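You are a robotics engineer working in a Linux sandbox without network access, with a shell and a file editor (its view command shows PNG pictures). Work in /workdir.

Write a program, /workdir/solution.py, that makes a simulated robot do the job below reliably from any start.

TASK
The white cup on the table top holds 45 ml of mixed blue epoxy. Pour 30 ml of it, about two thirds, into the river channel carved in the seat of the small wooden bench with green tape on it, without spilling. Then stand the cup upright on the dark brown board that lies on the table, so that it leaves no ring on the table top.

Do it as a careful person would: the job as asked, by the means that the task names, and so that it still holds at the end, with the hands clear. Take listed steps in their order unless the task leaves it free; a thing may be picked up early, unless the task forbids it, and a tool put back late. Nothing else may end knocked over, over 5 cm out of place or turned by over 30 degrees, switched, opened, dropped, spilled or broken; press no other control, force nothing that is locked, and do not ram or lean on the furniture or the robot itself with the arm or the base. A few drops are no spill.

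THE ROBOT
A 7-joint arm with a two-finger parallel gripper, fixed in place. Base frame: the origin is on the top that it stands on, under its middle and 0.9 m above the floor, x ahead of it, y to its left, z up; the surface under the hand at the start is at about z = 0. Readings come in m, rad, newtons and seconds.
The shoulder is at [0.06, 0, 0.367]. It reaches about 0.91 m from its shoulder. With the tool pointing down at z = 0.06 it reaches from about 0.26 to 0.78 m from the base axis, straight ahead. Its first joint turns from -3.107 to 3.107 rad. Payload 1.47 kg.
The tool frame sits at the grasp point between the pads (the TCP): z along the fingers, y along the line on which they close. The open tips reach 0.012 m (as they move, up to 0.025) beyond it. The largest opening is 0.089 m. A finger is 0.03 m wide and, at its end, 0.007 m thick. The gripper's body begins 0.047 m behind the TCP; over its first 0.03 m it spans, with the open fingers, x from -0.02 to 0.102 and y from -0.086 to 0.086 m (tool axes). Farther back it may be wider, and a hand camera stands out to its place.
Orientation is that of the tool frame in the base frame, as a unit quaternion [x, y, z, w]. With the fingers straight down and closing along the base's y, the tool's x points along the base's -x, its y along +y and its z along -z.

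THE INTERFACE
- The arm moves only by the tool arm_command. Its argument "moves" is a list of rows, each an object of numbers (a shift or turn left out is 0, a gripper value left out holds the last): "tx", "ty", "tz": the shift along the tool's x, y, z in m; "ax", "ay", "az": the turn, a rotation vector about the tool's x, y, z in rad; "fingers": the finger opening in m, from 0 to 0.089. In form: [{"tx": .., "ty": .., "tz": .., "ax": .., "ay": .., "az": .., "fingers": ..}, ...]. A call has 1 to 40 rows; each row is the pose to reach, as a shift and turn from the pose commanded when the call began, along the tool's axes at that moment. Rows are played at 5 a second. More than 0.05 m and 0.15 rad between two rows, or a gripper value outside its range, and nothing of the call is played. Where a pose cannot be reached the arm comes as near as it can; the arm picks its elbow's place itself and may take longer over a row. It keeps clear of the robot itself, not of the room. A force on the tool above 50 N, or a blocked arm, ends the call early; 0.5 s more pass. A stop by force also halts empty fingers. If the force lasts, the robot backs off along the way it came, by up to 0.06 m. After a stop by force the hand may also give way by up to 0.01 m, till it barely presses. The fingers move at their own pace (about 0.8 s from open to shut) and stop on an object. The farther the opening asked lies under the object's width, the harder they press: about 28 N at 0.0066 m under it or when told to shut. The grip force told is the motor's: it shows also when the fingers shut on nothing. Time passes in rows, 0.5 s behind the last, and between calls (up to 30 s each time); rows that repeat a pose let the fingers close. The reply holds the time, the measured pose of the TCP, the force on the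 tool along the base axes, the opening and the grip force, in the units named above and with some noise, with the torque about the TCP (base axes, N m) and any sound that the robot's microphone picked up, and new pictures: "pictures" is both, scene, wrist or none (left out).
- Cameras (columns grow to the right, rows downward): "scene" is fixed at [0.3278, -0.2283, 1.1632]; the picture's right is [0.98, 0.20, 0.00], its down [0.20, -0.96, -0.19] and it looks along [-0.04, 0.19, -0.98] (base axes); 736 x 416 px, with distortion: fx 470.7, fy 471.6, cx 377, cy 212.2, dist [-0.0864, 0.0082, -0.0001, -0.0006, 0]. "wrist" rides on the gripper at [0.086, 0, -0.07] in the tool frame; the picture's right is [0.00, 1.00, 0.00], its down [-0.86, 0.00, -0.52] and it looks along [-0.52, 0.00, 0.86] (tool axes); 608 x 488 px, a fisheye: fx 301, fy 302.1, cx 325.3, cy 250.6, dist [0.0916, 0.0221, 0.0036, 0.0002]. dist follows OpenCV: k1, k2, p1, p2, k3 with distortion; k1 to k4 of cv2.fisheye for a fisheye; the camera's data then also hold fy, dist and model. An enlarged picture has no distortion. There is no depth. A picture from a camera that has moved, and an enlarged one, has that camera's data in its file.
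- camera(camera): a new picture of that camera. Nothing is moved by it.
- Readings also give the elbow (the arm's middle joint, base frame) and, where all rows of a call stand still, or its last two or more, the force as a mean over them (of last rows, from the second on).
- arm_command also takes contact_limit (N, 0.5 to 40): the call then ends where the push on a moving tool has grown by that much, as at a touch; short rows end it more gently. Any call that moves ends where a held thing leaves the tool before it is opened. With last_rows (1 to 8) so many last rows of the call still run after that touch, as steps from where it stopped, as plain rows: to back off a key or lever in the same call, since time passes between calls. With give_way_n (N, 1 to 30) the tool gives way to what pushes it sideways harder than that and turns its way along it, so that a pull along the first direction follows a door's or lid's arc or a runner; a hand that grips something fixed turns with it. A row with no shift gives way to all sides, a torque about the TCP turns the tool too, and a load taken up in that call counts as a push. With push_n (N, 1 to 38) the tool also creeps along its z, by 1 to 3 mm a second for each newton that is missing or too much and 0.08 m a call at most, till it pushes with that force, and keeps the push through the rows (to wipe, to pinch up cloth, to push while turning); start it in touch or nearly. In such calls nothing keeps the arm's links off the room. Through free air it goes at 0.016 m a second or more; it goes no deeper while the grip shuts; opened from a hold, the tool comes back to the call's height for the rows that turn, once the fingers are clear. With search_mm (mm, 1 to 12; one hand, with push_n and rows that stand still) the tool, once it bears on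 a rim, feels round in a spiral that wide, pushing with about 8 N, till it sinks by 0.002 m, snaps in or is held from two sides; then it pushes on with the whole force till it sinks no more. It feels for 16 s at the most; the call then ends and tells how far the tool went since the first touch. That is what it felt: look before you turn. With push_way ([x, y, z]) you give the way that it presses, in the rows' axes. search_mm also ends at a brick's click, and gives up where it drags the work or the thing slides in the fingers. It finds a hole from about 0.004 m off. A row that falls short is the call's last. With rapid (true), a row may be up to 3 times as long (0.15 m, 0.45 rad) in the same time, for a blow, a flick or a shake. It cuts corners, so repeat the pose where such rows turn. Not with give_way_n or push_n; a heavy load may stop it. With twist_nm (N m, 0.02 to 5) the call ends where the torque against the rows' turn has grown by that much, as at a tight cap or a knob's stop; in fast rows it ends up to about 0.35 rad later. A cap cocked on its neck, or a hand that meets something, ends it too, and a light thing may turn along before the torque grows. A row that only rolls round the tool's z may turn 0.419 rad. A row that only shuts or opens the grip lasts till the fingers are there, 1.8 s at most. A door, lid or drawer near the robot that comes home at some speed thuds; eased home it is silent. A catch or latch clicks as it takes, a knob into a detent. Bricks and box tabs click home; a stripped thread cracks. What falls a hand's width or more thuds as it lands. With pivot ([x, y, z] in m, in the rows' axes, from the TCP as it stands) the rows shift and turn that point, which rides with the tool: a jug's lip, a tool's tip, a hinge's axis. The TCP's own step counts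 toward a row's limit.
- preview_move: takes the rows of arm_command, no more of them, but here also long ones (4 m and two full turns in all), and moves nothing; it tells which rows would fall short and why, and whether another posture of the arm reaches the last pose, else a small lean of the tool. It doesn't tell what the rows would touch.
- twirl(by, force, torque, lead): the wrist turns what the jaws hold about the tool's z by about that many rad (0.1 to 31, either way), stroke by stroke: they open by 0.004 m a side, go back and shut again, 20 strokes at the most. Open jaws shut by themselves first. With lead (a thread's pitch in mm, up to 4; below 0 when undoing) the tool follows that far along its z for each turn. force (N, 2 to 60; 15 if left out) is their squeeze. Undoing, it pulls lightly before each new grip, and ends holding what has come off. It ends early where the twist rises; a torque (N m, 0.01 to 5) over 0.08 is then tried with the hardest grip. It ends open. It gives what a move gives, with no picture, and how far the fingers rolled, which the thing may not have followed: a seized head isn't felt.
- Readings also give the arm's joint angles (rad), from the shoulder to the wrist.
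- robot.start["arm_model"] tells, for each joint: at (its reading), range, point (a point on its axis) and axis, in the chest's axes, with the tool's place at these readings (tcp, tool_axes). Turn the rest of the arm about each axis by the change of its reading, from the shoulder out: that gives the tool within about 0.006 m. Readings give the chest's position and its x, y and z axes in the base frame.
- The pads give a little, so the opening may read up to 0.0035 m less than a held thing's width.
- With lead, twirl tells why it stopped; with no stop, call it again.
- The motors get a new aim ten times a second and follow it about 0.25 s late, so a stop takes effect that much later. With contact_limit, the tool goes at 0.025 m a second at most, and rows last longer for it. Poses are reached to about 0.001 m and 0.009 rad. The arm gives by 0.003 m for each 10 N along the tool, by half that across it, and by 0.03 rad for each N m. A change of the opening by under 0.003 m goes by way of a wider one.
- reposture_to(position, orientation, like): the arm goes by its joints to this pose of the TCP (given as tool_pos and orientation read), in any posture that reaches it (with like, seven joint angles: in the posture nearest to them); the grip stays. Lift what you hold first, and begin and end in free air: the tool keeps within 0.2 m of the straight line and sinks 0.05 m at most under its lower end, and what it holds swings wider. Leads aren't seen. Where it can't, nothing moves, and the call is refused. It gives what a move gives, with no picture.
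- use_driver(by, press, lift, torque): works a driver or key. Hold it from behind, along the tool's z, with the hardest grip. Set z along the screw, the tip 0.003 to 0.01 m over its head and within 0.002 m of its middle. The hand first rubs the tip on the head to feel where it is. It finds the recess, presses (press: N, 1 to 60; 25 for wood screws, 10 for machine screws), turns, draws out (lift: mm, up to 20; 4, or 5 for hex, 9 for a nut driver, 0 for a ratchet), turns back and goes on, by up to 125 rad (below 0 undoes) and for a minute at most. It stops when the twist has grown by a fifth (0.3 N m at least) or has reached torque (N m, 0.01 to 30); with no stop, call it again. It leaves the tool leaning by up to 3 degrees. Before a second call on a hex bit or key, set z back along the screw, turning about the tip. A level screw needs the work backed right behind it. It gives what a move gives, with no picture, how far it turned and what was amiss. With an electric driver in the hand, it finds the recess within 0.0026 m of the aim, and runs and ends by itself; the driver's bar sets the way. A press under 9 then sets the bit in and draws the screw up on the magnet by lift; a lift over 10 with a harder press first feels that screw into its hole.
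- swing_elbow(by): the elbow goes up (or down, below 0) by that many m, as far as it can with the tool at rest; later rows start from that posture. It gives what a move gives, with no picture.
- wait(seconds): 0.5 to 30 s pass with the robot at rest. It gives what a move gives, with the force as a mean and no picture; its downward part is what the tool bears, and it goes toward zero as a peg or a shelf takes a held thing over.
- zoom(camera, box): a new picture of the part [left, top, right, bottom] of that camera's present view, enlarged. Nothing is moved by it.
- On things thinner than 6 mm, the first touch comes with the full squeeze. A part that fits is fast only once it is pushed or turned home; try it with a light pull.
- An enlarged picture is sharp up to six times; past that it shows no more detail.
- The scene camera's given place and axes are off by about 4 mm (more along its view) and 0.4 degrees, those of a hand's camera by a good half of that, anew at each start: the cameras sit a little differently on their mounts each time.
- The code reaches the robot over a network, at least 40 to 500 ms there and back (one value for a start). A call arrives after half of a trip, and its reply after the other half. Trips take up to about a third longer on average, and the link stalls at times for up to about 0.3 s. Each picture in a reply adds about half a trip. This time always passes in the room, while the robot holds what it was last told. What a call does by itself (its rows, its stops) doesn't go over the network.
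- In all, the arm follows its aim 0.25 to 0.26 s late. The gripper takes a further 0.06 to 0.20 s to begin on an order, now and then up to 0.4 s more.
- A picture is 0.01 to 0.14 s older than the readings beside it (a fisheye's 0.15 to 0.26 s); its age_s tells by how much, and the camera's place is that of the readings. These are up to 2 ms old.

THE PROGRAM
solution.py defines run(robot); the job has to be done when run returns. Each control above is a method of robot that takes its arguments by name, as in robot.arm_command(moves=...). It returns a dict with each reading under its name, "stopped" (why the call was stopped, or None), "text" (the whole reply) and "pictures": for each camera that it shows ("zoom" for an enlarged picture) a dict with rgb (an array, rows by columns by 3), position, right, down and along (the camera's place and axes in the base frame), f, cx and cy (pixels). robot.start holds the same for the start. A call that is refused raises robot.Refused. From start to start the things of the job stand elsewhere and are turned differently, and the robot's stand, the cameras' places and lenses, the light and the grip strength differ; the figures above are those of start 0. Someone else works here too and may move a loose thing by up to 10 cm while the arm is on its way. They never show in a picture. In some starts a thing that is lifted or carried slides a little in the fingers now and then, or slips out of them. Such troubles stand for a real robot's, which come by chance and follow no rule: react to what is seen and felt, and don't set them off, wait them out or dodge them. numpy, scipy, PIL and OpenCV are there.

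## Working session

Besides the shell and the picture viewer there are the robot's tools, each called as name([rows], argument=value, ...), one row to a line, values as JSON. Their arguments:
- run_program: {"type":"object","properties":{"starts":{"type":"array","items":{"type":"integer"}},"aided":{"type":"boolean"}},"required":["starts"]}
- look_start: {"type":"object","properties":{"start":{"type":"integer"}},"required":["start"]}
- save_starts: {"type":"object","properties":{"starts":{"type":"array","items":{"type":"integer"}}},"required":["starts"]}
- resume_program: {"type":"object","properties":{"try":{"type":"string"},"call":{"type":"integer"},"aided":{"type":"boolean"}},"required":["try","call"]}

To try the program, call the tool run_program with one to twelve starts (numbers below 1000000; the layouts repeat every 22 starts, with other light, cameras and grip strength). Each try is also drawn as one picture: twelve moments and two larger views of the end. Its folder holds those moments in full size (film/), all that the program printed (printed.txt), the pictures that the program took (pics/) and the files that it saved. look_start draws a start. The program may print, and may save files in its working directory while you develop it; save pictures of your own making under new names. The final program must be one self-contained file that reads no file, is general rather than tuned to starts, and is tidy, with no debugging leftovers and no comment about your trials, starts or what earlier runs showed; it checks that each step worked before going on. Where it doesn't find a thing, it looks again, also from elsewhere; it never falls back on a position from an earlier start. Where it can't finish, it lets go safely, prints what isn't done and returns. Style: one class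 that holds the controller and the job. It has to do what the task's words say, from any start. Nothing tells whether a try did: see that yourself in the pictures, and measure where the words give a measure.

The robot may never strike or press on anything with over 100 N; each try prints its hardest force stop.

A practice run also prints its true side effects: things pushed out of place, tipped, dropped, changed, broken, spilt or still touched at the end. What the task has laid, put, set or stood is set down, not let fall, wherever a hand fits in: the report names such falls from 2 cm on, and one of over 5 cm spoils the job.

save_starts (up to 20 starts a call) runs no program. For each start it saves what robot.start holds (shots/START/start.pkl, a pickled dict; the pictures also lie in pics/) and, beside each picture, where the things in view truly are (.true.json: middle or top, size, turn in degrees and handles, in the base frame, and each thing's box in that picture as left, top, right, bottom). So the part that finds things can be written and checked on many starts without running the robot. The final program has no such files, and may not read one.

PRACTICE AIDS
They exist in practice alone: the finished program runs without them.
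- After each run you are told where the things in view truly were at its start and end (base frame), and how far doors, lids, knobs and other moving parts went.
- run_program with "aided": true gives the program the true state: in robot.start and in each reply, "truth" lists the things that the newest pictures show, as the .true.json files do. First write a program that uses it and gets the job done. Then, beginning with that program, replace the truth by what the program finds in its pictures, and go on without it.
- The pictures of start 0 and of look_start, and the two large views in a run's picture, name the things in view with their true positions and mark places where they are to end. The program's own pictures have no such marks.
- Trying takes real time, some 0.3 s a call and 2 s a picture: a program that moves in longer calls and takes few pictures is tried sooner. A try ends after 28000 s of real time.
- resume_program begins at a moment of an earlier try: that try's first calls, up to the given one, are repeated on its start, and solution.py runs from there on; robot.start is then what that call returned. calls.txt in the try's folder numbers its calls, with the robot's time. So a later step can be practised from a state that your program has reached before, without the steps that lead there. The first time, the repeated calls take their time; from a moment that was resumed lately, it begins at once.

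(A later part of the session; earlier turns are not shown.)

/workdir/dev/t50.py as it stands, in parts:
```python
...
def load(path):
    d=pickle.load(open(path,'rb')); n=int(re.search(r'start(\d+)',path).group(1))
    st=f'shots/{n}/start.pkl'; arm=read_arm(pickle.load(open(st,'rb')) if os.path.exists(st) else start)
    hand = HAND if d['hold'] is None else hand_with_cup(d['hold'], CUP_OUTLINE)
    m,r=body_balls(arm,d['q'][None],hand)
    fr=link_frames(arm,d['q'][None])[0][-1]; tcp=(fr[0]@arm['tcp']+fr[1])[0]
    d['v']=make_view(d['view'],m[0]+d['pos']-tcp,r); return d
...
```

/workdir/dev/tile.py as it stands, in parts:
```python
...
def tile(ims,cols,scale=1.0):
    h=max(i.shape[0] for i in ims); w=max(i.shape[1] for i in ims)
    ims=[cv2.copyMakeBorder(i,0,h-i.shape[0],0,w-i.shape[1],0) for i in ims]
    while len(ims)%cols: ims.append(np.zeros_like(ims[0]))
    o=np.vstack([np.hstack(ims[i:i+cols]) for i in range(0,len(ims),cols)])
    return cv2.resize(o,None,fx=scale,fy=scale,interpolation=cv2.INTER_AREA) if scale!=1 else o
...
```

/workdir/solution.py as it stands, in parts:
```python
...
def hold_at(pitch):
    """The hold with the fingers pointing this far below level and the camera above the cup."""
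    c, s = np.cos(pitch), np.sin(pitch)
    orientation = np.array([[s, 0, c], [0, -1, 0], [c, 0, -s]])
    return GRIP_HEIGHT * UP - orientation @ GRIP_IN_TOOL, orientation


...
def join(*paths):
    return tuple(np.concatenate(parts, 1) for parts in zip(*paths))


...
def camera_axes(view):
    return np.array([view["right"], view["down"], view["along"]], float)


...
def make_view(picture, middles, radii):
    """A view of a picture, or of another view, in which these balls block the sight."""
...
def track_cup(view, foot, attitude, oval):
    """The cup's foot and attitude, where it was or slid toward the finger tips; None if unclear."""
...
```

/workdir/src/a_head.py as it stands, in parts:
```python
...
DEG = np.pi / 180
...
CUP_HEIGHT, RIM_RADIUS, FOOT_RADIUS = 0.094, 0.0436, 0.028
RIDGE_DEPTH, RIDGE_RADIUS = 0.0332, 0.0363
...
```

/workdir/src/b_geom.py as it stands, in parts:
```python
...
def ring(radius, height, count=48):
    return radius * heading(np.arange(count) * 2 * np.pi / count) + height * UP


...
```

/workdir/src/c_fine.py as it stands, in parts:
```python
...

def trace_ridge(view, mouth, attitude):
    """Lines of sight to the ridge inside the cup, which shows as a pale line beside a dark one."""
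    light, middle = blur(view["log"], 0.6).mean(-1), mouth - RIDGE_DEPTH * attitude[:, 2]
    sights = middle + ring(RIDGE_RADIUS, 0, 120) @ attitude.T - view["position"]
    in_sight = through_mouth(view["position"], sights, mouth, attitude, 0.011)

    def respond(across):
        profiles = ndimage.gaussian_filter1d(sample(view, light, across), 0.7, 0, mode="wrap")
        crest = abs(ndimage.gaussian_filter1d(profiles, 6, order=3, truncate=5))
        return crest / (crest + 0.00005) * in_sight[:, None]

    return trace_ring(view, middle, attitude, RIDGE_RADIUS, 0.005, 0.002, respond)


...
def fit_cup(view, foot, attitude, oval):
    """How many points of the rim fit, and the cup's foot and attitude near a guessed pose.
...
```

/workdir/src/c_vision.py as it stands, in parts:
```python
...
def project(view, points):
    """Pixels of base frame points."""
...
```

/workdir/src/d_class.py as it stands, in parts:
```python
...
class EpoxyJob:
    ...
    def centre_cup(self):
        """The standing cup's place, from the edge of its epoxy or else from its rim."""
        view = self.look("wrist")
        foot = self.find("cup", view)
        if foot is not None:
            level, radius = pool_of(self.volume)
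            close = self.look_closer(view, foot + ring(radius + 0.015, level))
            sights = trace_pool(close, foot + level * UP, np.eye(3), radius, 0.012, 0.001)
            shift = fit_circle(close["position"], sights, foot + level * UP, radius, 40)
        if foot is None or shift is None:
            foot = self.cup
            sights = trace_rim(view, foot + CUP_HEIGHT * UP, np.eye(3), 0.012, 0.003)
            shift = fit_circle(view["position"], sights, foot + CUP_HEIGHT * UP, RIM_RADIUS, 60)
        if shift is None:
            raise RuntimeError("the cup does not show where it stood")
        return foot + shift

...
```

run_program(starts=[112,113,114,115,116,117,118,119,120,121,122,123])

```text
start 112: the program ran to its end; ended at 154 s after 62 calls; force stops 0; side effects: none; picture: runs/047_start112/film.png
truly, at the start (base frame, m): mixing cup middle [0.536, -0.302, 0.047], turned 157.0 degrees; model bench middle [0.721, 0.171, 0.1], turned -109.0 degrees; walnut offcut middle [0.801, -0.317, 0.01], turned -41.0 degrees; rasp disc middle [0.233, -0.057, 0.101], turned to 0.0 degrees (shut 0.0, open 360.0)
truly, at the end (base frame, m): mixing cup middle [0.796, -0.318, 0.066], turned 116.0 degrees; model bench middle [0.721, 0.171, 0.1], turned -109.0 degrees; walnut offcut middle [0.801, -0.317, 0.01], turned -41.0 degrees
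truly, parts that move: rasp disc turns from 0 (shut) to 360 (open) degrees: 0 at the start, 0 to 0 on the way, 0 at the end; cam clamp lever turns from 0 (shut) to 90 (open) degrees: 0 at the start, 0 to 0 on the way, 0 at the end; tape tail turns from -8 (shut) to 120 (open) degrees: 0 at the start, 0 to 0 on the way, 0 at the end
Poured about 30 ml into the channel.
The cup stands on the board.

start 113: the program ran to its end; ended at 128 s after 61 calls; force stops 0; side effects: none; picture: runs/047_start113/film.png
truly, at the start (base frame, m): mixing cup middle [0.284, 0.103, 0.047], turned 27.0 degrees; model bench middle [0.49, -0.147, 0.1], turned 83.0 degrees; walnut offcut middle [0.592, 0.207, 0.01], turned -50.0 degrees
truly, at the end (base frame, m): mixing cup middle [0.593, 0.206, 0.066], turned 93.0 degrees; model bench middle [0.49, -0.147, 0.1], turned 83.0 degrees; walnut offcut middle [0.592, 0.207, 0.01], turned -50.0 degrees; long tape strip middle [0.561, -0.095, 0.178], turned 83.0 degrees
truly, parts that move: rasp disc turns from 0 (shut) to 360 (open) degrees: 0 at the start, 0 to 0 on the way, 0 at the end; cam clamp lever turns from 0 (shut) to 90 (open) degrees: 0 at the start, 0 to 0 on the way, 0 at the end
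Poured about 31 ml into the channel.
The cup stands on the board.

start 114: the program ran to its end; ended at 200 s after 83 calls; force stops 0; side effects: none; picture: runs/047_start114/film.png
truly, at the start (base frame, m): mixing cup middle [0.672, 0.007, 0.047], turned 29.0 degrees; model bench middle [0.953, 0.009, 0.1], turned 7.0 degrees; walnut offcut middle [0.916, -0.271, 0.01], turned -93.0 degrees; rasp disc middle [0.233, -0.057, 0.101], turned to 0.0 degrees (shut 0.0, open 360.0); angle grinder middle [0.278, 0.055, 0.043], turned 68.0 degrees; grinder switch middle [0.235, 0.042, 0.037], slid to 0.0 (shut 0.0, open 0.012)
truly, at the end (base frame, m): mixing cup middle [0.816, -0.256, 0.066], turned 4.0 degrees; model bench middle [0.953, 0.009, 0.1], turned 7.0 degrees; walnut offcut middle [0.916, -0.271, 0.01], turned -93.0 degrees; short tape strip middle [0.849, -0.073, 0.183], turned 7.0 degrees; long tape strip middle [1.021, -0.038, 0.178], turned 7.0 degrees
truly, parts that move: rasp disc turns from 0 (shut) to 360 (open) degrees: 0 at the start, 0 to 0 on the way, 0 at the end; grinder switch slides from 0 (shut) to 12 (open) mm: 0 at the start, 0 to 0 on the way, 0 at the end; tape tail turns from -8 (shut) to 120 (open) degrees: 0 at the start, 0 to 0 on the way, 0 at the end
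Poured about 30 ml into the channel.
The cup stands on the board.

start 115: the program ran to its end; ended at 135 s after 62 calls; force stops 0; side effects: none; picture: runs/047_start115/film.png
truly, at the start (base frame, m): mixing cup middle [0.596, -0.327, 0.047], turned -164.0 degrees; model bench middle [0.696, 0.106, 0.1], turned 91.0 degrees; walnut offcut middle [0.804, -0.279, 0.01], turned 19.0 degrees
truly, at the end (base frame, m): mixing cup middle [0.807, -0.278, 0.066], turned -165.0 degrees; model bench middle [0.696, 0.106, 0.1], turned 91.0 degrees; walnut offcut middle [0.804, -0.279, 0.01], turned 19.0 degrees; short tape strip middle [0.762, -0.007, 0.183], turned 91.0 degrees
truly, parts that move: cam clamp lever turns from 0 (shut) to 90 (open) degrees: 0 at the start, 0 to 0 on the way, 0 at the end; rasp disc turns from 0 (shut) to 360 (open) degrees: 0 at the start, 0 to 0 on the way, 0 at the end
Poured about 29 ml into the channel.
The cup stands on the board.

start 116: the program ran to its end; ended at 138 s after 63 calls; force stops 0; side effects: none; picture: runs/047_start116/film.png
truly, at the start (base frame, m): mixing cup middle [0.48, 0.026, 0.047], turned -2.0 degrees; model bench middle [0.55, 0.484, 0.1], turned 51.0 degrees; walnut offcut middle [0.854, 0.259, 0.01], turned 120.0 degrees; rasp disc middle [0.276, 0.053, 0.101], turned to 0.0 degrees (shut 0.0, open 360.0)
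truly, at the end (base frame, m): mixing cup middle [0.816, 0.244, 0.066], turned -65.0 degrees; model bench middle [0.55, 0.484, 0.1], turned 51.0 degrees; walnut offcut middle [0.854, 0.259, 0.01], turned 120.0 degrees; short tape strip middle [0.531, 0.353, 0.183], turned 51.0 degrees; long tape strip middle [0.63, 0.497, 0.178], turned 51.0 degrees
truly, parts that move: rasp disc turns from 0 (shut) to 360 (open) degrees: 0 at the start, 0 to 0 on the way, 0 at the end; cam clamp lever turns from 0 (shut) to 90 (open) degrees: 0 at the start, 0 to 0 on the way, 0 at the end; grinder switch slides from 0 (shut) to 12 (open) mm: 0 at the start, 0 to 0 on the way, 0 at the end; tape tail turns from -8 (shut) to 120 (open) degrees: 0 at the start, 0 to 0 on the way, 0 at the end
Poured about 35 ml into the channel.
The cup stands on the board.

start 117: the program ran to its end; ended at 121 s after 60 calls; force stops 0; side effects: none; picture: runs/047_start117/film.png
truly, at the start (base frame, m): mixing cup middle [0.305, 0.255, 0.047], turned -136.0 degrees; model bench middle [0.456, 0.117, 0.1], turned -149.0 degrees; walnut offcut middle [0.269, 0.591, 0.01], turned -176.0 degrees; long tape strip middle [0.365, 0.146, 0.178], turned -149.0 degrees; short tape strip middle [0.522, 0.232, 0.183], turned -149.0 degrees
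truly, at the end (base frame, m): mixing cup middle [0.271, 0.565, 0.066], turned -76.0 degrees; model bench middle [0.456, 0.117, 0.1], turned -149.0 degrees; walnut offcut middle [0.269, 0.591, 0.01], turned -176.0 degrees
truly, parts that move: rasp disc turns from 0 (shut) to 360 (open) degrees: 0 at the start, 0 to 0 on the way, 0 at the end; cam clamp lever turns from 0 (shut) to 90 (open) degrees: 0 at the start, 0 to 0 on the way, 0 at the end; grinder switch slides from 0 (shut) to 12 (open) mm: 0 at the start, 0 to 0 on the way, 0 at the end; tape tail turns from -8 (shut) to 120 (open) degrees: 0 at the start, 0 to 0 on the way, 0 at the end
Poured about 30 ml into the channel.
The cup stands on the board.

start 118: the program ran to its end; ended at 132 s after 75 calls; force stops 0; side effects: none; picture: runs/047_start118/film.png
truly, at the start (base frame, m): mixing cup middle [0.625, -0.221, 0.047], turned -14.0 degrees; model bench middle [0.762, -0.046, 0.1], turned 166.0 degrees; walnut offcut middle [0.639, -0.341, 0.01], turned -93.0 degrees; rasp disc middle [0.283, -0.057, 0.101], turned to 0.0 degrees (shut 0.0, open 360.0); long tape strip middle [0.719, 0.039, 0.178], turned 166.0 degrees
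truly, at the end (base frame, m): mixing cup middle [0.635, -0.338, 0.066], turned -8.0 degrees; model bench middle [0.762, -0.046, 0.1], turned 166.0 degrees; walnut offcut middle [0.639, -0.341, 0.01], turned -93.0 degrees
truly, parts that move: rasp disc turns from 0 (shut) to 360 (open) degrees: 0 at the start, 0 to 0 on the way, 0 at the end; cam clamp lever turns from 0 (shut) to 90 (open) degrees: 0 at the start, 0 to 0 on the way, 0 at the end; tape tail turns from -8 (shut) to 120 (open) degrees: 0 at the start, 0 to 0 on the way, 0 at the end
Poured about 28 ml into the channel.
The cup stands on the board.

start 119: the program ran to its end; ended at 134 s after 65 calls; force stops 0; side effects: none; picture: runs/047_start119/film.png
truly, at the start (base frame, m): mixing cup middle [0.569, -0.169, 0.047], turned 108.0 degrees; model bench middle [0.764, -0.056, 0.1], turned -70.0 degrees; walnut offcut middle [0.622, -0.474, 0.01], turned 142.0 degrees; short tape strip middle [0.657, 0.028, 0.183], turned -70.0 degrees
truly, at the end (base frame, m): mixing cup middle [0.627, -0.473, 0.066], turned 13.0 degrees; model bench middle [0.764, -0.056, 0.1], turned -70.0 degrees; walnut offcut middle [0.622, -0.474, 0.01], turned 142.0 degrees; long tape strip middle [0.733, -0.136, 0.178], turned -70.0 degrees
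truly, parts that move: rasp disc turns from 0 (shut) to 360 (open) degrees: 0 at the start, 0 to 0 on the way, 0 at the end; cam clamp lever turns from 0 (shut) to 90 (open) degrees: 0 at the start, 0 to 0 on the way, 0 at the end
Poured about 31 ml into the channel.
The cup stands on the board.

start 120: the program ran to its end; ended at 119 s after 62 calls; force stops 0; side effects: none; picture: runs/047_start120/film.png
truly, at the start (base frame, m): mixing cup middle [0.586, 0.027, 0.047], turned -91.0 degrees; model bench middle [0.251, -0.23, 0.1], turned 9.0 degrees; walnut offcut middle [0.371, 0.096, 0.01], turned 169.0 degrees; long tape strip middle [0.32, -0.275, 0.178], turned 9.0 degrees; short tape strip middle [0.149, -0.317, 0.183], turned 9.0 degrees
truly, at the end (base frame, m): mixing cup middle [0.366, 0.073, 0.066], turned -167.0 degrees; model bench middle [0.251, -0.23, 0.1], turned 9.0 degrees; walnut offcut middle [0.371, 0.096, 0.01], turned 169.0 degrees; long tape strip middle [0.32, -0.275, 0.178], turned 9.0 degrees
truly, parts that move: rasp disc turns from 0 (shut) to 360 (open) degrees: 0 at the start, 0 to 0 on the way, 0 at the end; cam clamp lever turns from 0 (shut) to 90 (open) degrees: 0 at the start, 0 to 0 on the way, 0 at the end; grinder switch slides from 0 (shut) to 12 (open) mm: 0 at the start, 0 to 0 on the way, 0 at the end
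Poured about 30 ml into the channel.
The cup stands on the board.

start 121: the program ran to its end; ended at 132 s after 62 calls; force stops 0; side effects: none; picture: runs/047_start121/film.png
truly, at the start (base frame, m): mixing cup middle [0.735, -0.355, 0.047], turned -3.0 degrees; model bench middle [0.567, -0.076, 0.1], turned -153.0 degrees; walnut offcut middle [0.543, -0.502, 0.01], turned 98.0 degrees; long tape strip middle [0.481, -0.055, 0.178], turned -153.0 degrees; rasp disc middle [0.233, -0.057, 0.101], turned to 0.0 degrees (shut 0.0, open 360.0); short tape strip middle [0.638, 0.041, 0.183], turned -153.0 degrees; cam clamp lever middle [0.222, -0.226, 0.016], turned to 0.0 degrees (shut 0.0, open 90.0)
truly, at the end (base frame, m): mixing cup middle [0.543, -0.503, 0.066], turned -12.0 degrees; model bench middle [0.567, -0.076, 0.1], turned -153.0 degrees; walnut offcut middle [0.543, -0.502, 0.01], turned 98.0 degrees
truly, parts that move: rasp disc turns from 0 (shut) to 360 (open) degrees: 0 at the start, 0 to 0 on the way, 0 at the end; cam clamp lever turns from 0 (shut) to 90 (open) degrees: 0 at the start, 0 to 0 on the way, 0 at the end; grinder switch slides from 0 (shut) to 12 (open) mm: 0 at the start, 0 to 0 on the way, 0 at the end
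Poured about 30 ml into the channel.
The cup stands on the board.

start 122: the program ran to its end; ended at 144 s after 70 calls; force stops 0; side effects: none; picture: runs/047_start122/film.png
truly, at the start (base frame, m): mixing cup middle [0.3, -0.468, 0.047], turned -172.0 degrees; model bench middle [0.55, -0.642, 0.1], turned -136.0 degrees; walnut offcut middle [0.19, -0.624, 0.01], turned 23.0 degrees; short tape strip middle [0.587, -0.517, 0.183], turned -136.0 degrees
truly, at the end (base frame, m): mixing cup middle [0.188, -0.625, 0.066], turned -151.0 degrees; model bench middle [0.55, -0.642, 0.1], turned -136.0 degrees; walnut offcut middle [0.19, -0.624, 0.01], turned 23.0 degrees; long tape strip middle [0.469, -0.643, 0.178], turned -136.0 degrees; short tape strip middle [0.587, -0.517, 0.183], turned -136.0 degrees
truly, parts that move: rasp disc turns from 0 (shut) to 360 (open) degrees: 0 at the start, 0 to 0 on the way, 0 at the end; grinder switch slides from 0 (shut) to 12 (open) mm: 0 at the start, 0 to 0 on the way, 0 at the end; cam clamp lever turns from 0 (shut) to 90 (open) degrees: 0 at the start, 0 to 0 on the way, 0 at the end
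Poured about 32 ml into the channel.
The cup stands on the board.

start 123: the program ran to its end; ended at 137 s after 62 calls; force stops 0; side effects: none; picture: runs/047_start123/film.png
truly, at the start (base frame, m): mixing cup middle [0.272, 0.127, 0.047], turned 21.0 degrees; model bench middle [0.275, -0.257, 0.1], turned -175.0 degrees; walnut offcut middle [0.568, 0.153, 0.01], turned -71.0 degrees; short tape strip middle [0.382, -0.18, 0.183], turned -175.0 degrees; long tape strip middle [0.21, -0.208, 0.178], turned -175.0 degrees
truly, at the end (base frame, m): mixing cup middle [0.607, 0.168, 0.066], turned -40.0 degrees; model bench middle [0.275, -0.257, 0.1], turned -175.0 degrees; walnut offcut middle [0.568, 0.153, 0.01], turned -71.0 degrees; cam clamp lever middle [0.778, 0.026, 0.016], turned to 0.0 degrees (shut 0.0, open 90.0); rasp disc middle [0.767, -0.143, 0.101], turned to 0.0 degrees (shut 0.0, open 360.0); short tape strip middle [0.382, -0.18, 0.183], turned -175.0 degrees
truly, parts that move: tape tail turns from -8 (shut) to 120 (open) degrees: 0 at the start, 0 to 0 on the way, 0 at the end; cam clamp lever turns from 0 (shut) to 90 (open) degrees: 0 at the start, 0 to 0 on the way, 0 at the end; rasp disc turns from 0 (shut) to 360 (open) degrees: 0 at the start, 0 to 0 on the way, 0 at the end; grinder switch slides from 0 (shut) to 12 (open) mm: 0 at the start, 0 to 0 on the way, 0 at the end
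Poured about 29 ml into the channel.
The cup stands on the board.
```

```bash
cd /workdir; ls runs/047_start116/pics | grep png | tr '\n' ' '; echo; cat runs/047_start116/calls.txt | tr '\n' ';'; echo; ls runs/047_start114/pics | grep png | tr '\n' ' '; echo; cat runs/047_start114/calls.txt | tr '\n' ';'; echo; cat runs/047_start116/pics/*zoom*.json | head -30; cat dev/tile.py
```

```text
000_scene.png 000_wrist.png 001_scene.png 002_wrist.png 005_scene.png 006_wrist.png 009_wrist.png 010_zoom.png 013_wrist.png 021_wrist.png 022_scene.png 023_wrist.png 026_scene.png 027_wrist.png 028_wrist.png 031_wrist.png 032_scene.png 035_wrist.png 041_wrist.png 046_wrist.png 053_wrist.png 054_zoom.png 055_scene.png 056_wrist.png 059_scene.png 060_wrist.png 062_wrist.png 063_scene.png 065_wrist.png 066_scene.png 069_wrist.png 075_wrist.png 076_zoom.png 077_wrist.png 
1 0.2 s camera;2 0.6 s camera;3 10.3 s reposture_to;4 10.5 s camera;5 10.9 s camera;6 16.5 s arm_command;7 16.8 s camera;8 17.3 s zoom;9 25.5 s arm_command;10 25.8 s camera;11 27.8 s arm_command;12 29.7 s arm_command;13 30.9 s wait;14 33.1 s arm_command;15 36.0 s arm_command;16 36.3 s camera;17 37.0 s camera;18 37.4 s camera;19 44.1 s arm_command;20 44.4 s camera;21 44.8 s camera;22 47.2 s camera;23 51.0 s arm_command;24 51.5 s camera;25 52.2 s camera;26 55.2 s arm_command;27 56.5 s wait;28 56.7 s camera;29 63.7 s arm_command;30 70.3 s arm_command;31 72.0 s wait;32 72.2 s camera;33 79.7 s arm_command;34 88.5 s wait;35 88.7 s camera;36 93.8 s arm_command;37 96.0 s wait;38 100.0 s arm_command;39 102.8 s wait;40 103.0 s camera;41 104.0 s zoom;42 104.5 s camera;43 105.0 s camera;44 110.7 s arm_command;45 110.9 s camera;46 111.3 s camera;47 115.7 s arm_command;48 116.0 s camera;49 117.2 s camera;50 118.9 s arm_command;51 119.1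 s camera;52 120.1 s camera;53 122.0 s arm_command;54 125.2 s arm_command;55 125.4 s camera;56 128.2 s arm_command;57 129.4 s wait;58 132.0 s arm_command;59 133.9 s arm_command;60 134.2 s camera;61 134.9 s zoom;62 135.3 s camera;63 137.9 s arm_command;
000_scene.png 000_wrist.png 001_scene.png 002_wrist.png 005_scene.png 006_wrist.png 009_wrist.png 010_zoom.png 013_wrist.png 021_wrist.png 022_scene.png 023_wrist.png 026_scene.png 027_wrist.png 028_wrist.png 031_wrist.png 035_wrist.png 041_wrist.png 046_wrist.png 053_wrist.png 057_wrist.png 058_zoom.png 059_wrist.png 062_wrist.png 066_wrist.png 070_wrist.png 075_wrist.png 081_wrist.png 082_zoom.png 083_scene.png 084_wrist.png 086_scene.png 087_wrist.png 089_wrist.png 090_scene.png 092_wrist.png 093_scene.png 096_wrist.png 102_wrist.png 103_zoom.png 104_wrist.png 
1 0.2 s camera;2 0.6 s camera;3 11.4 s reposture_to;4 11.7 s camera;5 12.2 s camera;6 17.3 s arm_command;7 17.6 s camera;8 18.3 s zoom;9 26.4 s arm_command;10 26.8 s camera;11 28.9 s arm_command;12 31.1 s arm_command;13 32.3 s wait;14 34.6 s arm_command;15 37.6 s arm_command;16 37.9 s camera;17 38.7 s camera;18 39.1 s camera;19 44.6 s arm_command;20 45.0 s camera;21 45.4 s camera;22 47.8 s camera;23 51.8 s arm_command;24 52.0 s camera;25 55.9 s arm_command;26 57.1 s wait;27 57.4 s camera;28 64.5 s arm_command;29 71.1 s arm_command;30 72.9 s wait;31 73.2 s camera;32 76.8 s arm_command;33 85.6 s wait;34 85.9 s camera;35 92.5 s arm_command;36 94.7 s wait;37 98.7 s arm_command;38 101.5 s wait;39 101.8 s camera;40 104.1 s arm_command;41 106.9 s wait;42 107.2 s camera;43 108.1 s zoom;44 108.7 s camera;45 112.8 s arm_command;46 113.2 s camera;47 120.0 s arm_command;48 121.3 s wait;49 121.8 s camera;50 131.5 s arm_command;51 133.3 s wait;52 133.6 s camera;53 140.1 s arm_command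;54 148.8 s wait;55 149.1 s camera;56 155.7 s arm_command;57 158.0 s wait;58 161.9 s arm_command;59 164.8 s wait;60 165.0 s camera;61 166.2 s zoom;62 166.8 s camera;63 167.3 s camera;64 172.0 s arm_command;65 172.3 s camera;66 172.8 s camera;67 177.0 s arm_command;68 177.3 s camera;69 178.4 s camera;70 180.3 s arm_command;71 180.6 s camera;72 181.5 s camera;73 183.5 s arm_command;74 186.5 s arm_command;75 186.8 s camera;76 189.4 s arm_command;77 190.7 s wait;78 193.3 s arm_command;79 195.2 s arm_command;80 195.6 s camera;81 196.3 s zoom;82 196.9 s camera;83 199.6 s arm_command;
{"position": [0.5338, -0.0554, 0.286], "right": [0.8403, 0.5421, 0.0027], "down": [0.3983, -0.614, -0.6814], "along": [-0.3677, 0.5736, -0.7319], "f": 1641.6, "cx": 320.7, "cy": -450.5, "age_s": 0.228}{"position": [0.5255, 0.415, 0.4113], "right": [0.8451, 0.5346, 0.004], "down": [0.3998, -0.627, -0.6686], "along": [-0.3549, 0.5667, -0.7436], "f": 958.4, "cx": 306.8, "cy": -206.6, "age_s": 0.235}{"position": [0.768, 0.1559, 0.2906], "right": [0.8661, -0.5, -0.002], "down": [-0.366, -0.6312, -0.6838], "along": [0.3407, 0.5929, -0.7297], "f": 1831.6, "cx": 315.7, "cy": -419.1, "age_s": 0.237}import sys,cv2,numpy as np
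def tile(ims,cols,scale=1.0):
    h=max(i.shape[0] for i in ims); w=max(i.shape[1] for i in ims)
    ims=[cv2.copyMakeBorder(i,0,h-i.shape[0],0,w-i.shape[1],0) for i in ims]
    while len(ims)%cols: ims.append(np.zeros_like(ims[0]))
    o=np.vstack([np.hstack(ims[i:i+cols]) for i in range(0,len(ims),cols)])
    return cv2.resize(o,None,fx=scale,fy=scale,interpolation=cv2.INTER_AREA) if scale!=1 else o
if __name__=='__main__':
    out,cols,scale=sys.argv[1],int(sys.argv[2]),float(sys.argv[3])
    cv2.imwrite(out,tile([cv2.imread(f) for f in sys.argv[4:]],cols,scale))
```

View /workdir/runs/047_start116/film.png

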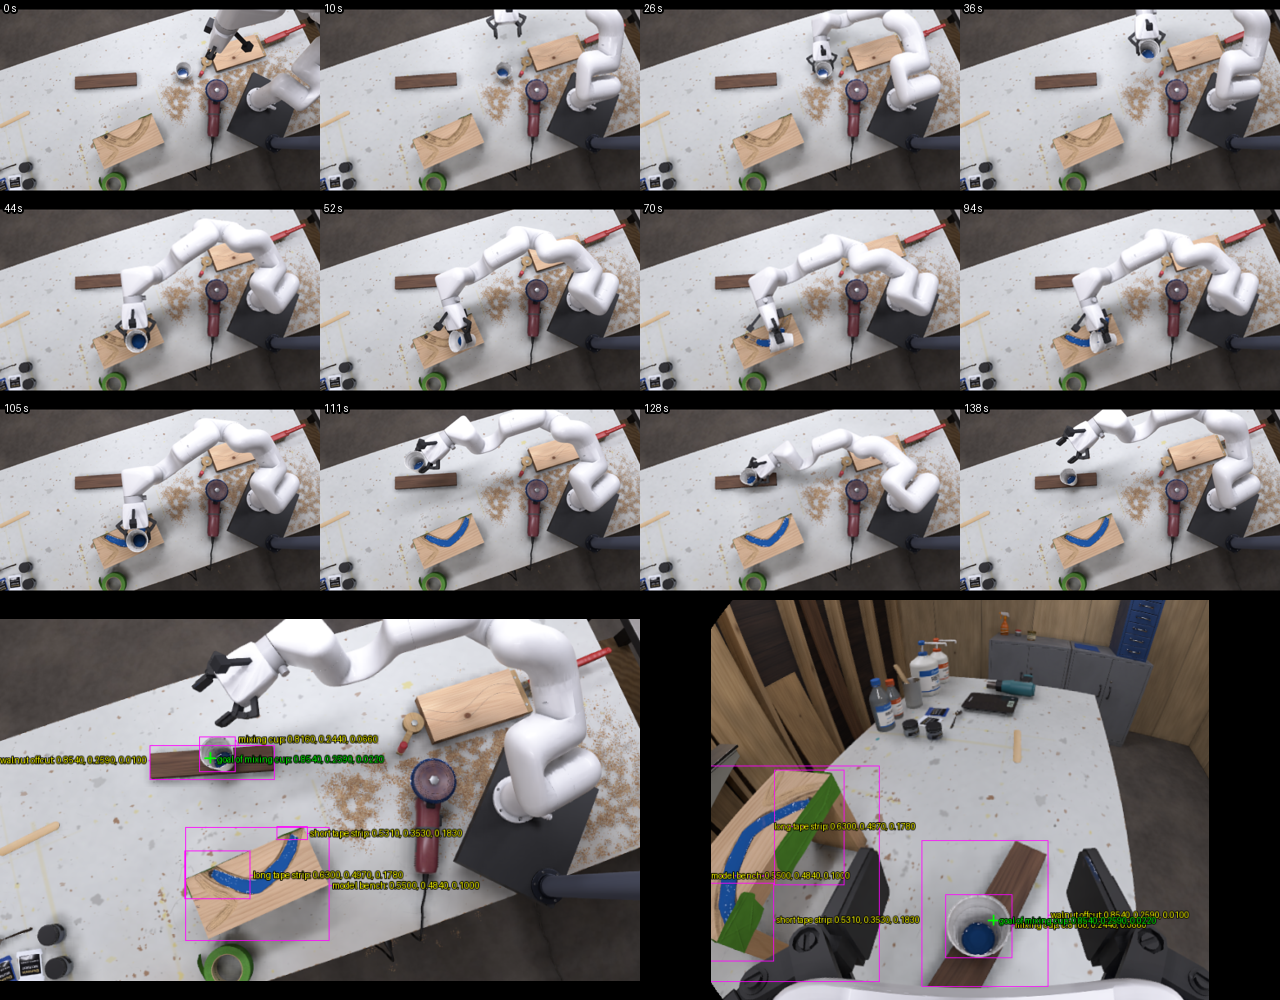

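```bash
cd /workdir; cat runs/047_start116/pics/035_wrist.json; echo; cat > dev/t52.py <<'EOF'
import sys,glob,json,re,os; sys.path.insert(0,'.')
import numpy as np, cv2
import solution as S
from solution import *
MOUNT=np.array([[0,1,0],[-0.857,0,-0.515],[-0.515,0,0.857]])
def pic(path):
    v=json.load(open(path[:-4]+'.json')); v['rgb']=cv2.imread(path)[:,:,::-1].copy()
    return make_view(v,np.zeros((0,3)),np.zeros(0))
def tool(v):
    R=Rotation.from_matrix(camera_axes(v).T@MOUNT).as_matrix()
    return v['position']-R@(0.086,0,-0.07),R
def track(run):
    hold=None; out=[]
    for p in sorted(glob.glob(f'{run}/pics/*_wrist.png')):
        n=int(os.path.basename(p)[:3])
        if n<13: continue
        v=pic(p); pos,R=tool(v)
        if hold is None: hold=hold_at(np.arcsin(-R[2,2]))
        att=R@hold[1].T; foot=pos-att@hold[0]
        r=track_cup(v,foot,att,0.03 if n>13 else 0)
        if r is None: out.append((n,None)); continue
        foot,att=r; hold=(pos-foot)@att,att.T@R
        out.append((n,dict(v=v,pos=pos,R=R,hold=hold,foot=foot,att=att)))
    return out
if __name__=='__main__':
  for run in sys.argv[1:]:
    print(run[5:],' '.join(f"{n}:-" if d is None else f"{n}:{np.degrees(np.arccos(d['att'][2,2])):.1f}({np.degrees(d['hold'][1][2,1]):+.1f})" for n,d in track(run)))
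EOF
python3 dev/t52.py runs/047_start*
```

```text
{"position": [0.596, 0.4616, 0.3368], "right": [0.3713, 0.243, -0.8961], "down": [-0.1212, -0.9443, -0.3062], "along": [-0.9205, 0.2224, -0.3212], "f": 301.0, "cx": 325.3, "cy": 250.6, "fy": 302.1, "dist": [0.0916, 0.0221, 0.0036, 0.0002], "model": "fisheye", "age_s": 0.232}
047_start112 13:0.1(+0.1) 21:0.3(+0.1) 23:0.3(+0.1) 27:0.8(+0.2) 28:0.8(+0.3) 31:46.0(-1.0) 35:63.1(-0.1) 41:77.9(-0.4) 46:79.7(-0.4) 53:0.8(+0.2) 56:0.8(+0.2) 60:1.0(-0.1) 62:0.9(-0.3) 65:0.9(-0.2) 69:0.7(+0.1) 75:- 78:-
047_start113 13:0.2(+0.1) 20:1.7(+0.1) 22:1.7(+0.2) 26:0.5(+0.2) 27:0.6(+0.2) 30:45.1(-0.2) 34:63.1(+0.8) 40:78.0(+0.3) 45:80.0(+0.2) 52:0.5(+0.3) 55:0.5(+0.4) 59:1.5(-0.2) 61:1.4(-0.1) 64:1.3(+0.1) 68:0.6(+0.0) 74:- 76:-
047_start114 13:0.6(-0.0) 21:0.2(+0.0) 23:0.2(+0.0) 27:0.3(+0.4) 28:0.5(+0.5) 31:44.1(+1.3) 35:63.3(+1.8) 41:78.4(+1.0) 46:78.1(+2.6) 53:1.2(+4.1) 57:0.9(+4.4) 59:0.7(+4.5) 62:45.4(+4.7) 66:72.3(+6.2) 70:78.0(+6.2) 75:80.0(+6.2) 81:0.3(+5.7) 84:0.3(+5.7) 87:7.1(+6.1) 89:7.2(+5.9) 92:7.3(+5.6) 96:6.6(+5.7) 102:- 104:-
047_start115 13:0.1(+0.5) 21:2.4(+0.2) 23:2.2(+0.2) 27:1.4(+1.3) 28:1.4(+1.3) 31:44.2(+1.1) 35:63.9(+0.9) 41:78.2(+1.0) 46:79.6(+1.1) 53:0.5(+1.4) 56:0.5(+1.3) 60:3.7(+1.2) 62:8.7(-0.1) 65:8.7(-0.0) 69:7.7(+0.1) 75:- 77:-
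047_start116 13:0.2(-0.0) 21:0.9(+0.5) 23:0.8(+0.5) 27:0.3(+0.4) 28:0.3(+0.4) 31:44.8(+0.2) 35:63.8(+0.1) 41:79.7(+1.6) 46:81.6(+0.6) 53:1.5(+0.3) 56:1.5(+0.4) 60:0.6(+0.4) 62:0.3(+0.2) 65:0.4(+0.2) 69:0.7(+0.0) 75:- 77:-
047_start117 13:0.5(+0.0) 20:0.8(+0.1) 22:0.7(+0.1) 26:0.2(+0.1) 27:0.2(+0.1) 30:44.5(+0.2) 33:64.1(+0.3) 39:77.9(+0.4) 44:79.4(+0.4) 51:0.6(+0.0) 54:0.6(+0.0) 58:0.7(-0.0) 60:0.6(-0.0) 63:0.6(+0.2) 66:0.3(-0.0) 72:- 75:-
047_start118 16:- 19:- 23:2.1(+0.5) 30:0.4(+0.1) 32:0.4(+0.1) 35:0.5(-0.0) 36:0.3(+0.1) 39:44.9(+0.1) 43:63.9(-0.3) 49:75.9(-2.4) 54:79.8(-2.5) 61:2.7(-0.6) 64:0.2(-0.5) 68:0.3(-0.4) 71:8.5(+0.5) 73:8.4(+0.1) 76:8.5(+0.1) 80:6.6(+0.1) 86:- 88:-
047_start119 13:0.3(-0.1) 20:0.3(-0.3) 23:0.3(-0.3) 27:1.5(+0.0) 28:1.6(+0.0) 31:44.7(-0.3) 35:63.5(-0.6) 41:77.7(-0.4) 46:79.8(-0.6) 54:1.8(-2.2) 58:0.4(-2.3) 61:0.5(-2.3) 65:2.7(-2.7) 67:2.6(-2.8) 70:2.7(-2.7) 73:1.3(-2.6) 79:- 82:-
047_start120 13:0.1(-0.0) 20:1.3(+1.4) 22:1.2(+1.3) 26:0.6(+1.1) 27:0.6(+1.1) 30:44.1(+1.7) 33:64.0(+1.7) 39:77.5(+1.9) 44:79.8(+1.7) 51:0.3(+1.1) 54:0.3(+1.2) 58:0.3(+1.2) 60:0.4(+1.2) 63:0.4(+1.4) 67:1.0(+1.1) 73:- 76:-
047_start121 13:0.1(+0.3) 21:3.2(-0.3) 23:3.2(-0.3) 27:0.4(-0.5) 28:0.5(-0.5) 31:44.8(-0.7) 34:64.6(+0.0) 40:78.7(+0.2) 45:79.1(-0.7) 52:0.1(-0.5) 55:0.1(-0.5) 59:9.7(-0.0) 61:12.7(-0.1) 64:12.4(+0.0) 68:11.8(+0.1) 74:- 77:-
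047_start122 13:0.1(-0.1) 21:2.2(+0.4) 26:1.5(+0.7) 28:1.4(+0.6) 33:0.9(+0.3) 34:0.8(+0.2) 37:45.0(+0.2) 41:63.5(+0.5) 47:77.1(+1.2) 53:79.7(+1.1) 62:0.5(+0.7) 65:0.5(+0.7) 69:0.8(+0.4) 71:0.7(+0.3) 74:0.8(+0.3) 78:1.5(+0.1) 84:- 86:-
047_start123 13:0.2(+0.2) 21:0.2(+0.2) 23:0.2(+0.2) 27:0.4(+0.1) 28:0.4(+0.1) 31:44.9(+0.1) 35:64.4(+0.3) 41:78.5(+0.6) 46:79.8(+0.5) 53:0.4(-0.1) 56:0.2(-0.1) 60:0.1(+0.1) 62:0.3(+0.0) 65:0.3(+0.1) 69:0.3(+0.1) 75:- 77:-
```

```bash
cd /workdir; P=runs/047_start116/pics; Q=runs/047_start114/pics; python3 dev/tile.py out/a.png 3 1 $P/035_wrist.png $P/041_wrist.png $P/046_wrist.png $Q/041_wrist.png $Q/046_wrist.png $Q/075_wrist.png $P/054_zoom.png $Q/058_zoom.png $Q/082_zoom.png
cat > dev/t53.py <<'EOF'
import sys; sys.path.insert(0,'dev')
from t52 import *
run=sys.argv[1]
T=[(n,d) for n,d in track(run) if d]
for (m,a),(n,d) in zip(T,T[1:]):
    if d['att'][2,2]>0.9: continue
    o=f"{n} tool {np.degrees(np.arccos(np.clip((d['R']@hold_at(16*DEG)[1].T)[2,2],-1,1))):.1f}"
    for oval in (0.02,0.025,0.03,0.04,0.05):
        att=d['R']@a['hold'][1].T; foot=d['pos']-att@a['hold'][0]
        c,f,t=fit_cup(d['v'],foot,att,oval)
        o+=f" | {c:3d} {np.degrees(np.arccos(t[2,2])):.1f} p{np.degrees(np.arcsin((t.T@d['R'])[2,2])):.1f}"
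    print(o)
EOF
python3 dev/t53.py runs/047_start116; python3 dev/t53.py runs/047_start114
```

```text
31 tool 44.5 | 110 44.8 p-16.4 | 115 44.8 p-16.1 | 114 44.8 p-15.8 | 116 44.8 p-15.0 | 114 44.8 p-14.5
35 tool 63.7 | 104 63.7 p-16.4 | 103 63.4 p-16.0 | 100 63.8 p-15.4 | 100 64.1 p-14.9 | 104 63.9 p-13.8
41 tool 78.1 | 108 79.4 p-16.7 |  93 76.8 p-17.9 |  91 77.9 p-18.7 |  98 76.8 p-16.8 |  97 77.6 p-16.2
46 tool 81.1 | 100 82.1 p-17.2 |  98 81.3 p-16.9 | 102 81.6 p-16.4 | 102 81.7 p-15.7 |  94 81.9 p-14.4
31 tool 45.4 | 103 44.2 p-16.5 | 101 44.2 p-16.2 | 100 44.1 p-15.9 |  98 44.1 p-15.6 |  93 44.2 p-15.2
35 tool 65.1 | 101 63.3 p-16.6 | 101 63.3 p-16.2 | 101 63.3 p-15.7 | 101 63.3 p-14.9 | 100 63.6 p-14.3
41 tool 79.4 | 102 78.2 p-16.4 | 106 78.3 p-16.2 | 105 78.4 p-16.0 |  93 78.4 p-15.5 |  89 78.7 p-15.2
46 tool 80.7 |  96 78.1 p-12.7 |  88 78.5 p-11.5 |  95 78.0 p-11.2 |  93 77.9 p-10.9 |  83 78.5 p-11.3
62 tool 50.2 | 103 45.3 p-13.6 |  95 45.4 p-13.5 |  95 45.4 p-13.4 |  89 45.5 p-13.0 |  84 45.6 p-12.7
66 tool 78.5 | 100 72.5 p-9.4 |  96 72.3 p-9.1 |  95 72.3 p-8.8 |  98 72.3 p-8.3 | 100 72.4 p-8.0
70 tool 84.3 |  83 77.8 p-8.7 |  80 77.8 p-8.5 |  89 78.3 p-9.4 |  89 77.9 p-8.2 |  92 78.1 p-8.0
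75 tool 86.2 |  90 80.1 p-9.6 |  80 79.7 p-8.5 |  91 80.2 p-9.5 |  89 80.0 p-8.2 |  75 80.6 p-9.0
```

View /workdir/out/a.png

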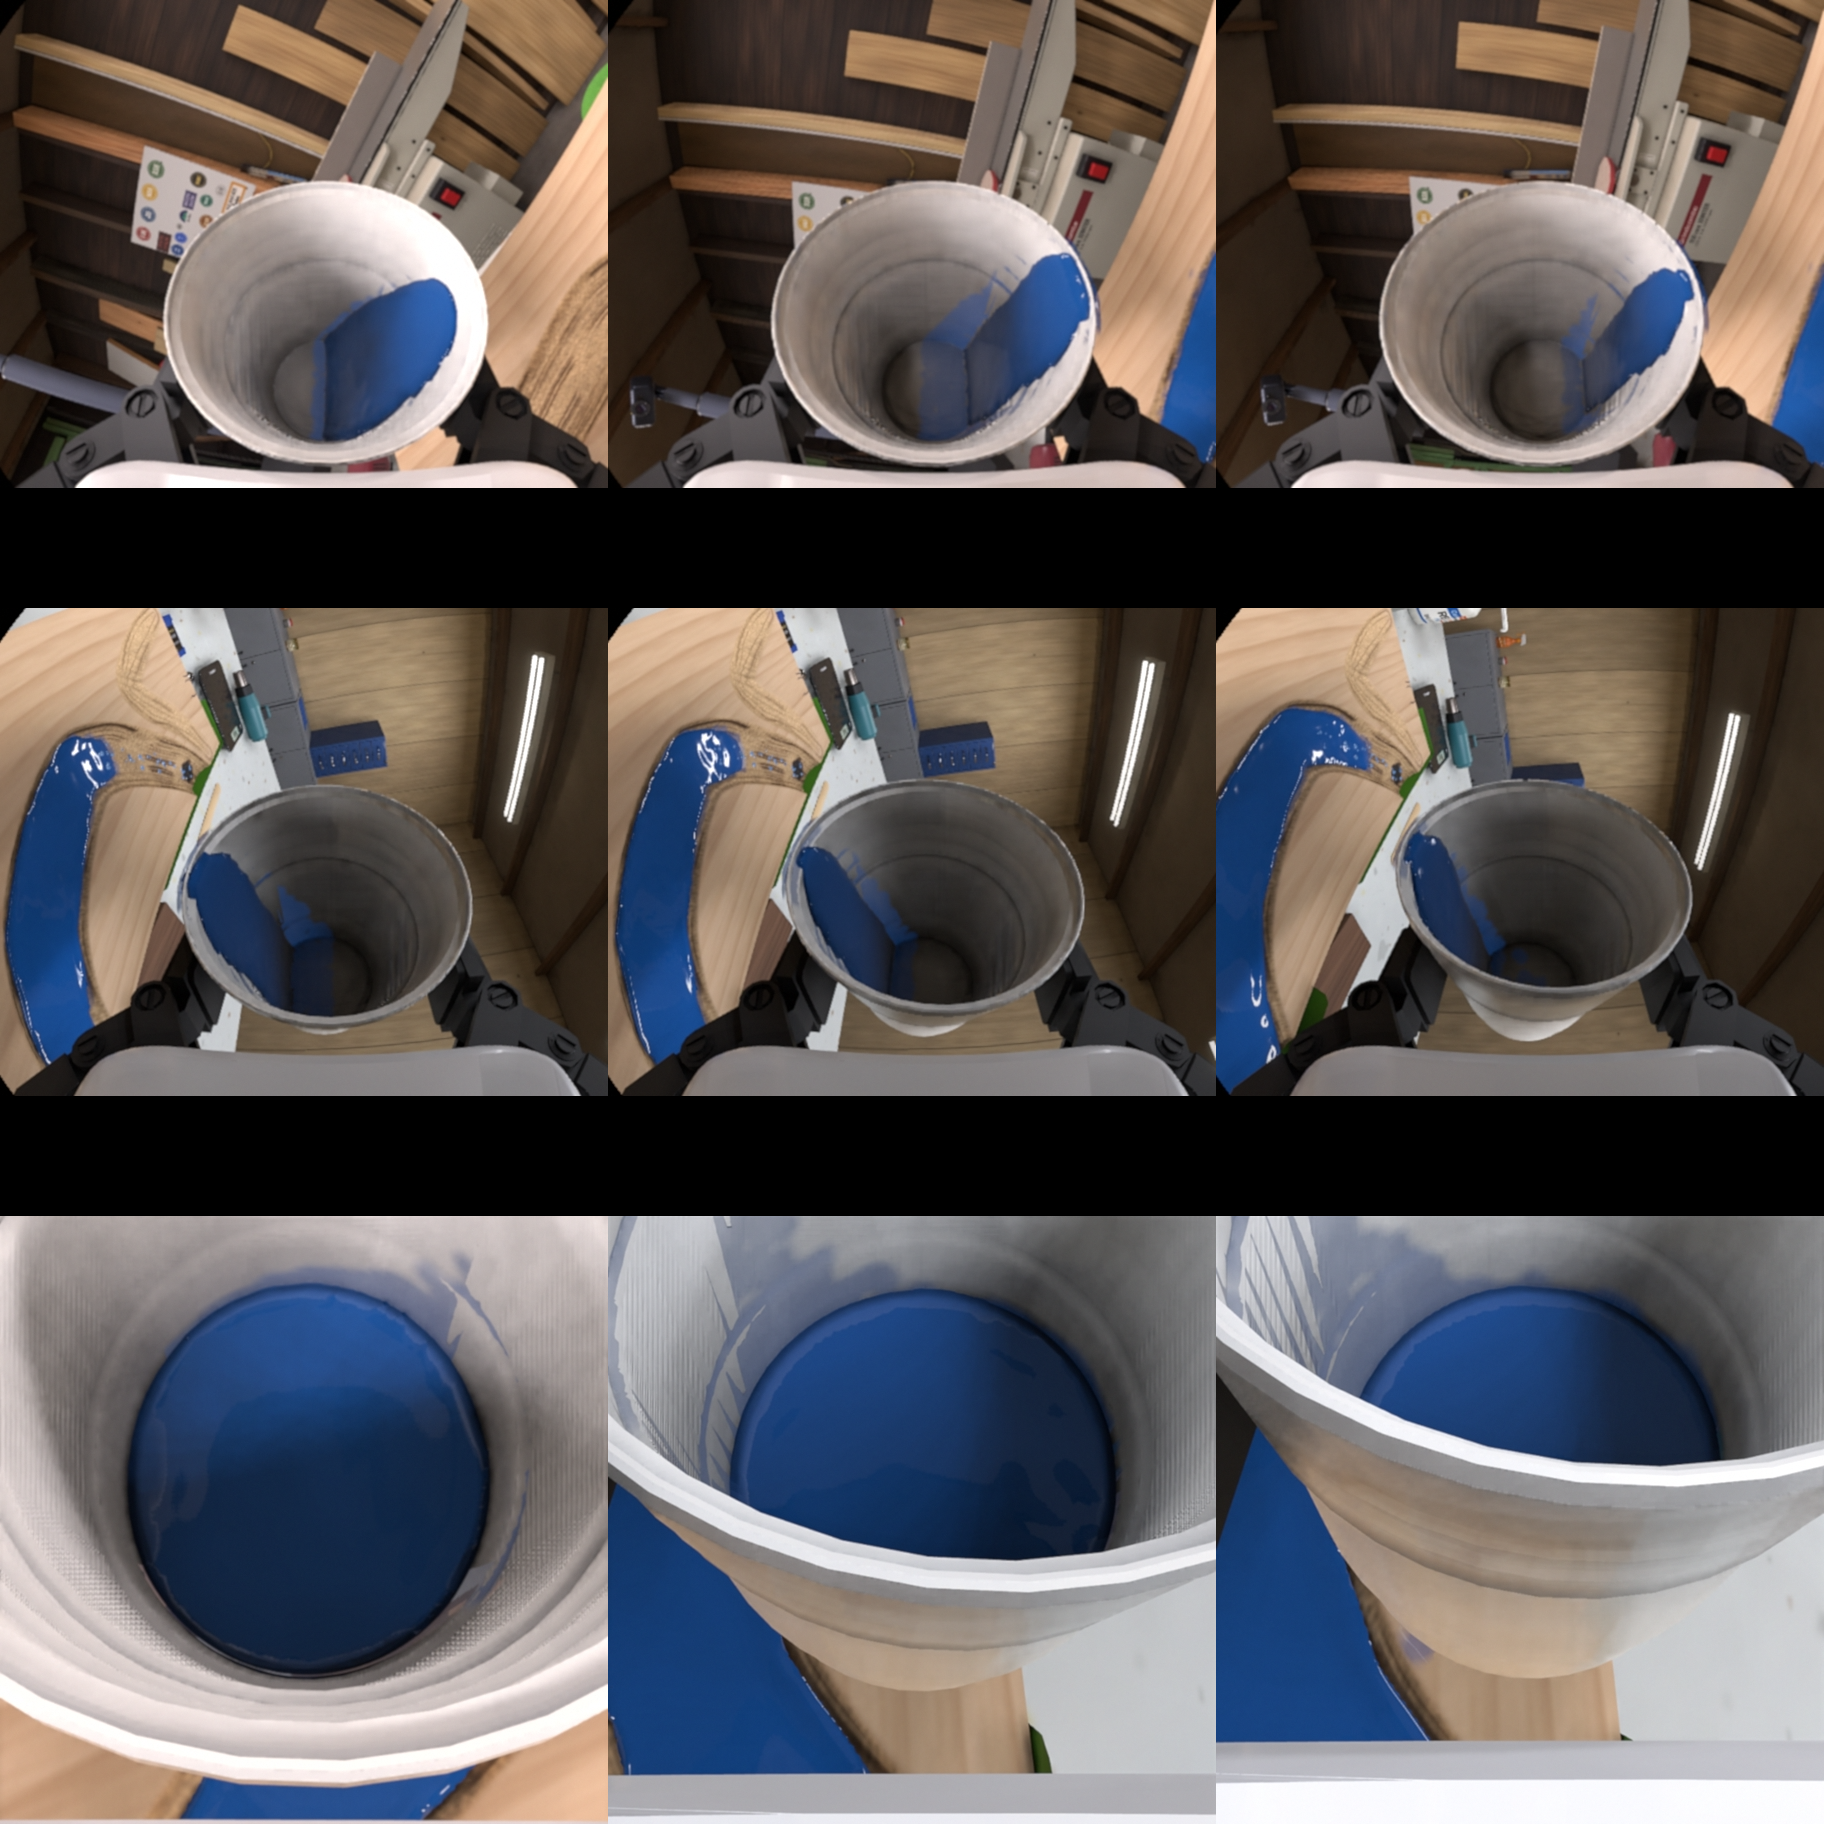

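```bash
cd /workdir; cat > dev/t54.py <<'EOF'
import sys; sys.path.insert(0,'dev')
from t52 import *
from tile import tile
L={}
def spy(name):
    f=getattr(S,name)
    def g(*a): r=f(*a); L[name]=r; return r
    setattr(S,name,g)
spy('trace_rim'); spy('trace_ridge')
ims=[]; C={}
for arg in sys.argv[1:]:
    run,k,oval=arg.split(':'); oval=float(oval)
    if run not in C: C[run]=[(n,d) for n,d in track('runs/'+run) if d]
    T=C[run]
    for (m,a),(n,d) in zip(T,T[1:]):
        if n!=int(k): continue
        att=d['R']@a['hold'][1].T; foot=d['pos']-att@a['hold'][0]; v=d['v']
        c,f,t=fit_cup(v,foot,att,oval)
        s=2.6; im=cv2.resize(v['rgb'][160:480,150:500,::-1],None,fx=s,fy=s,interpolation=cv2.INTER_CUBIC)
        def dots(p,col,r):
            for x,y in (project(v,p)-(150,160)+0.5)*s-0.5: cv2.circle(im,(int(x*4),int(y*4)),r,col,-1,cv2.LINE_AA,2)
        dots(v['position']+L['trace_rim'],(0,0,255),7); dots(v['position']+L['trace_ridge'],(0,0,255),7)
        dots(f+(ring(RIM_RADIUS,CUP_HEIGHT,90)*(1,1-oval,1))@t.T,(0,255,0),4); dots(f+(ring(RIDGE_RADIUS,CUP_HEIGHT-RIDGE_DEPTH,90)*(1,1-oval,1))@t.T,(0,255,0),4)
        cv2.putText(im,f'{arg} {c} {np.degrees(np.arccos(t[2,2])):.1f}',(5,20),0,0.7,(0,255,255),2); ims.append(im)
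cv2.imwrite('out/a.png',tile(ims,2))
EOF
python3 dev/t54.py 047_start116:41:0.02 047_start116:41:0.025 047_start116:46:0.025 047_start114:41:0.025
```

```text
(no output)
```

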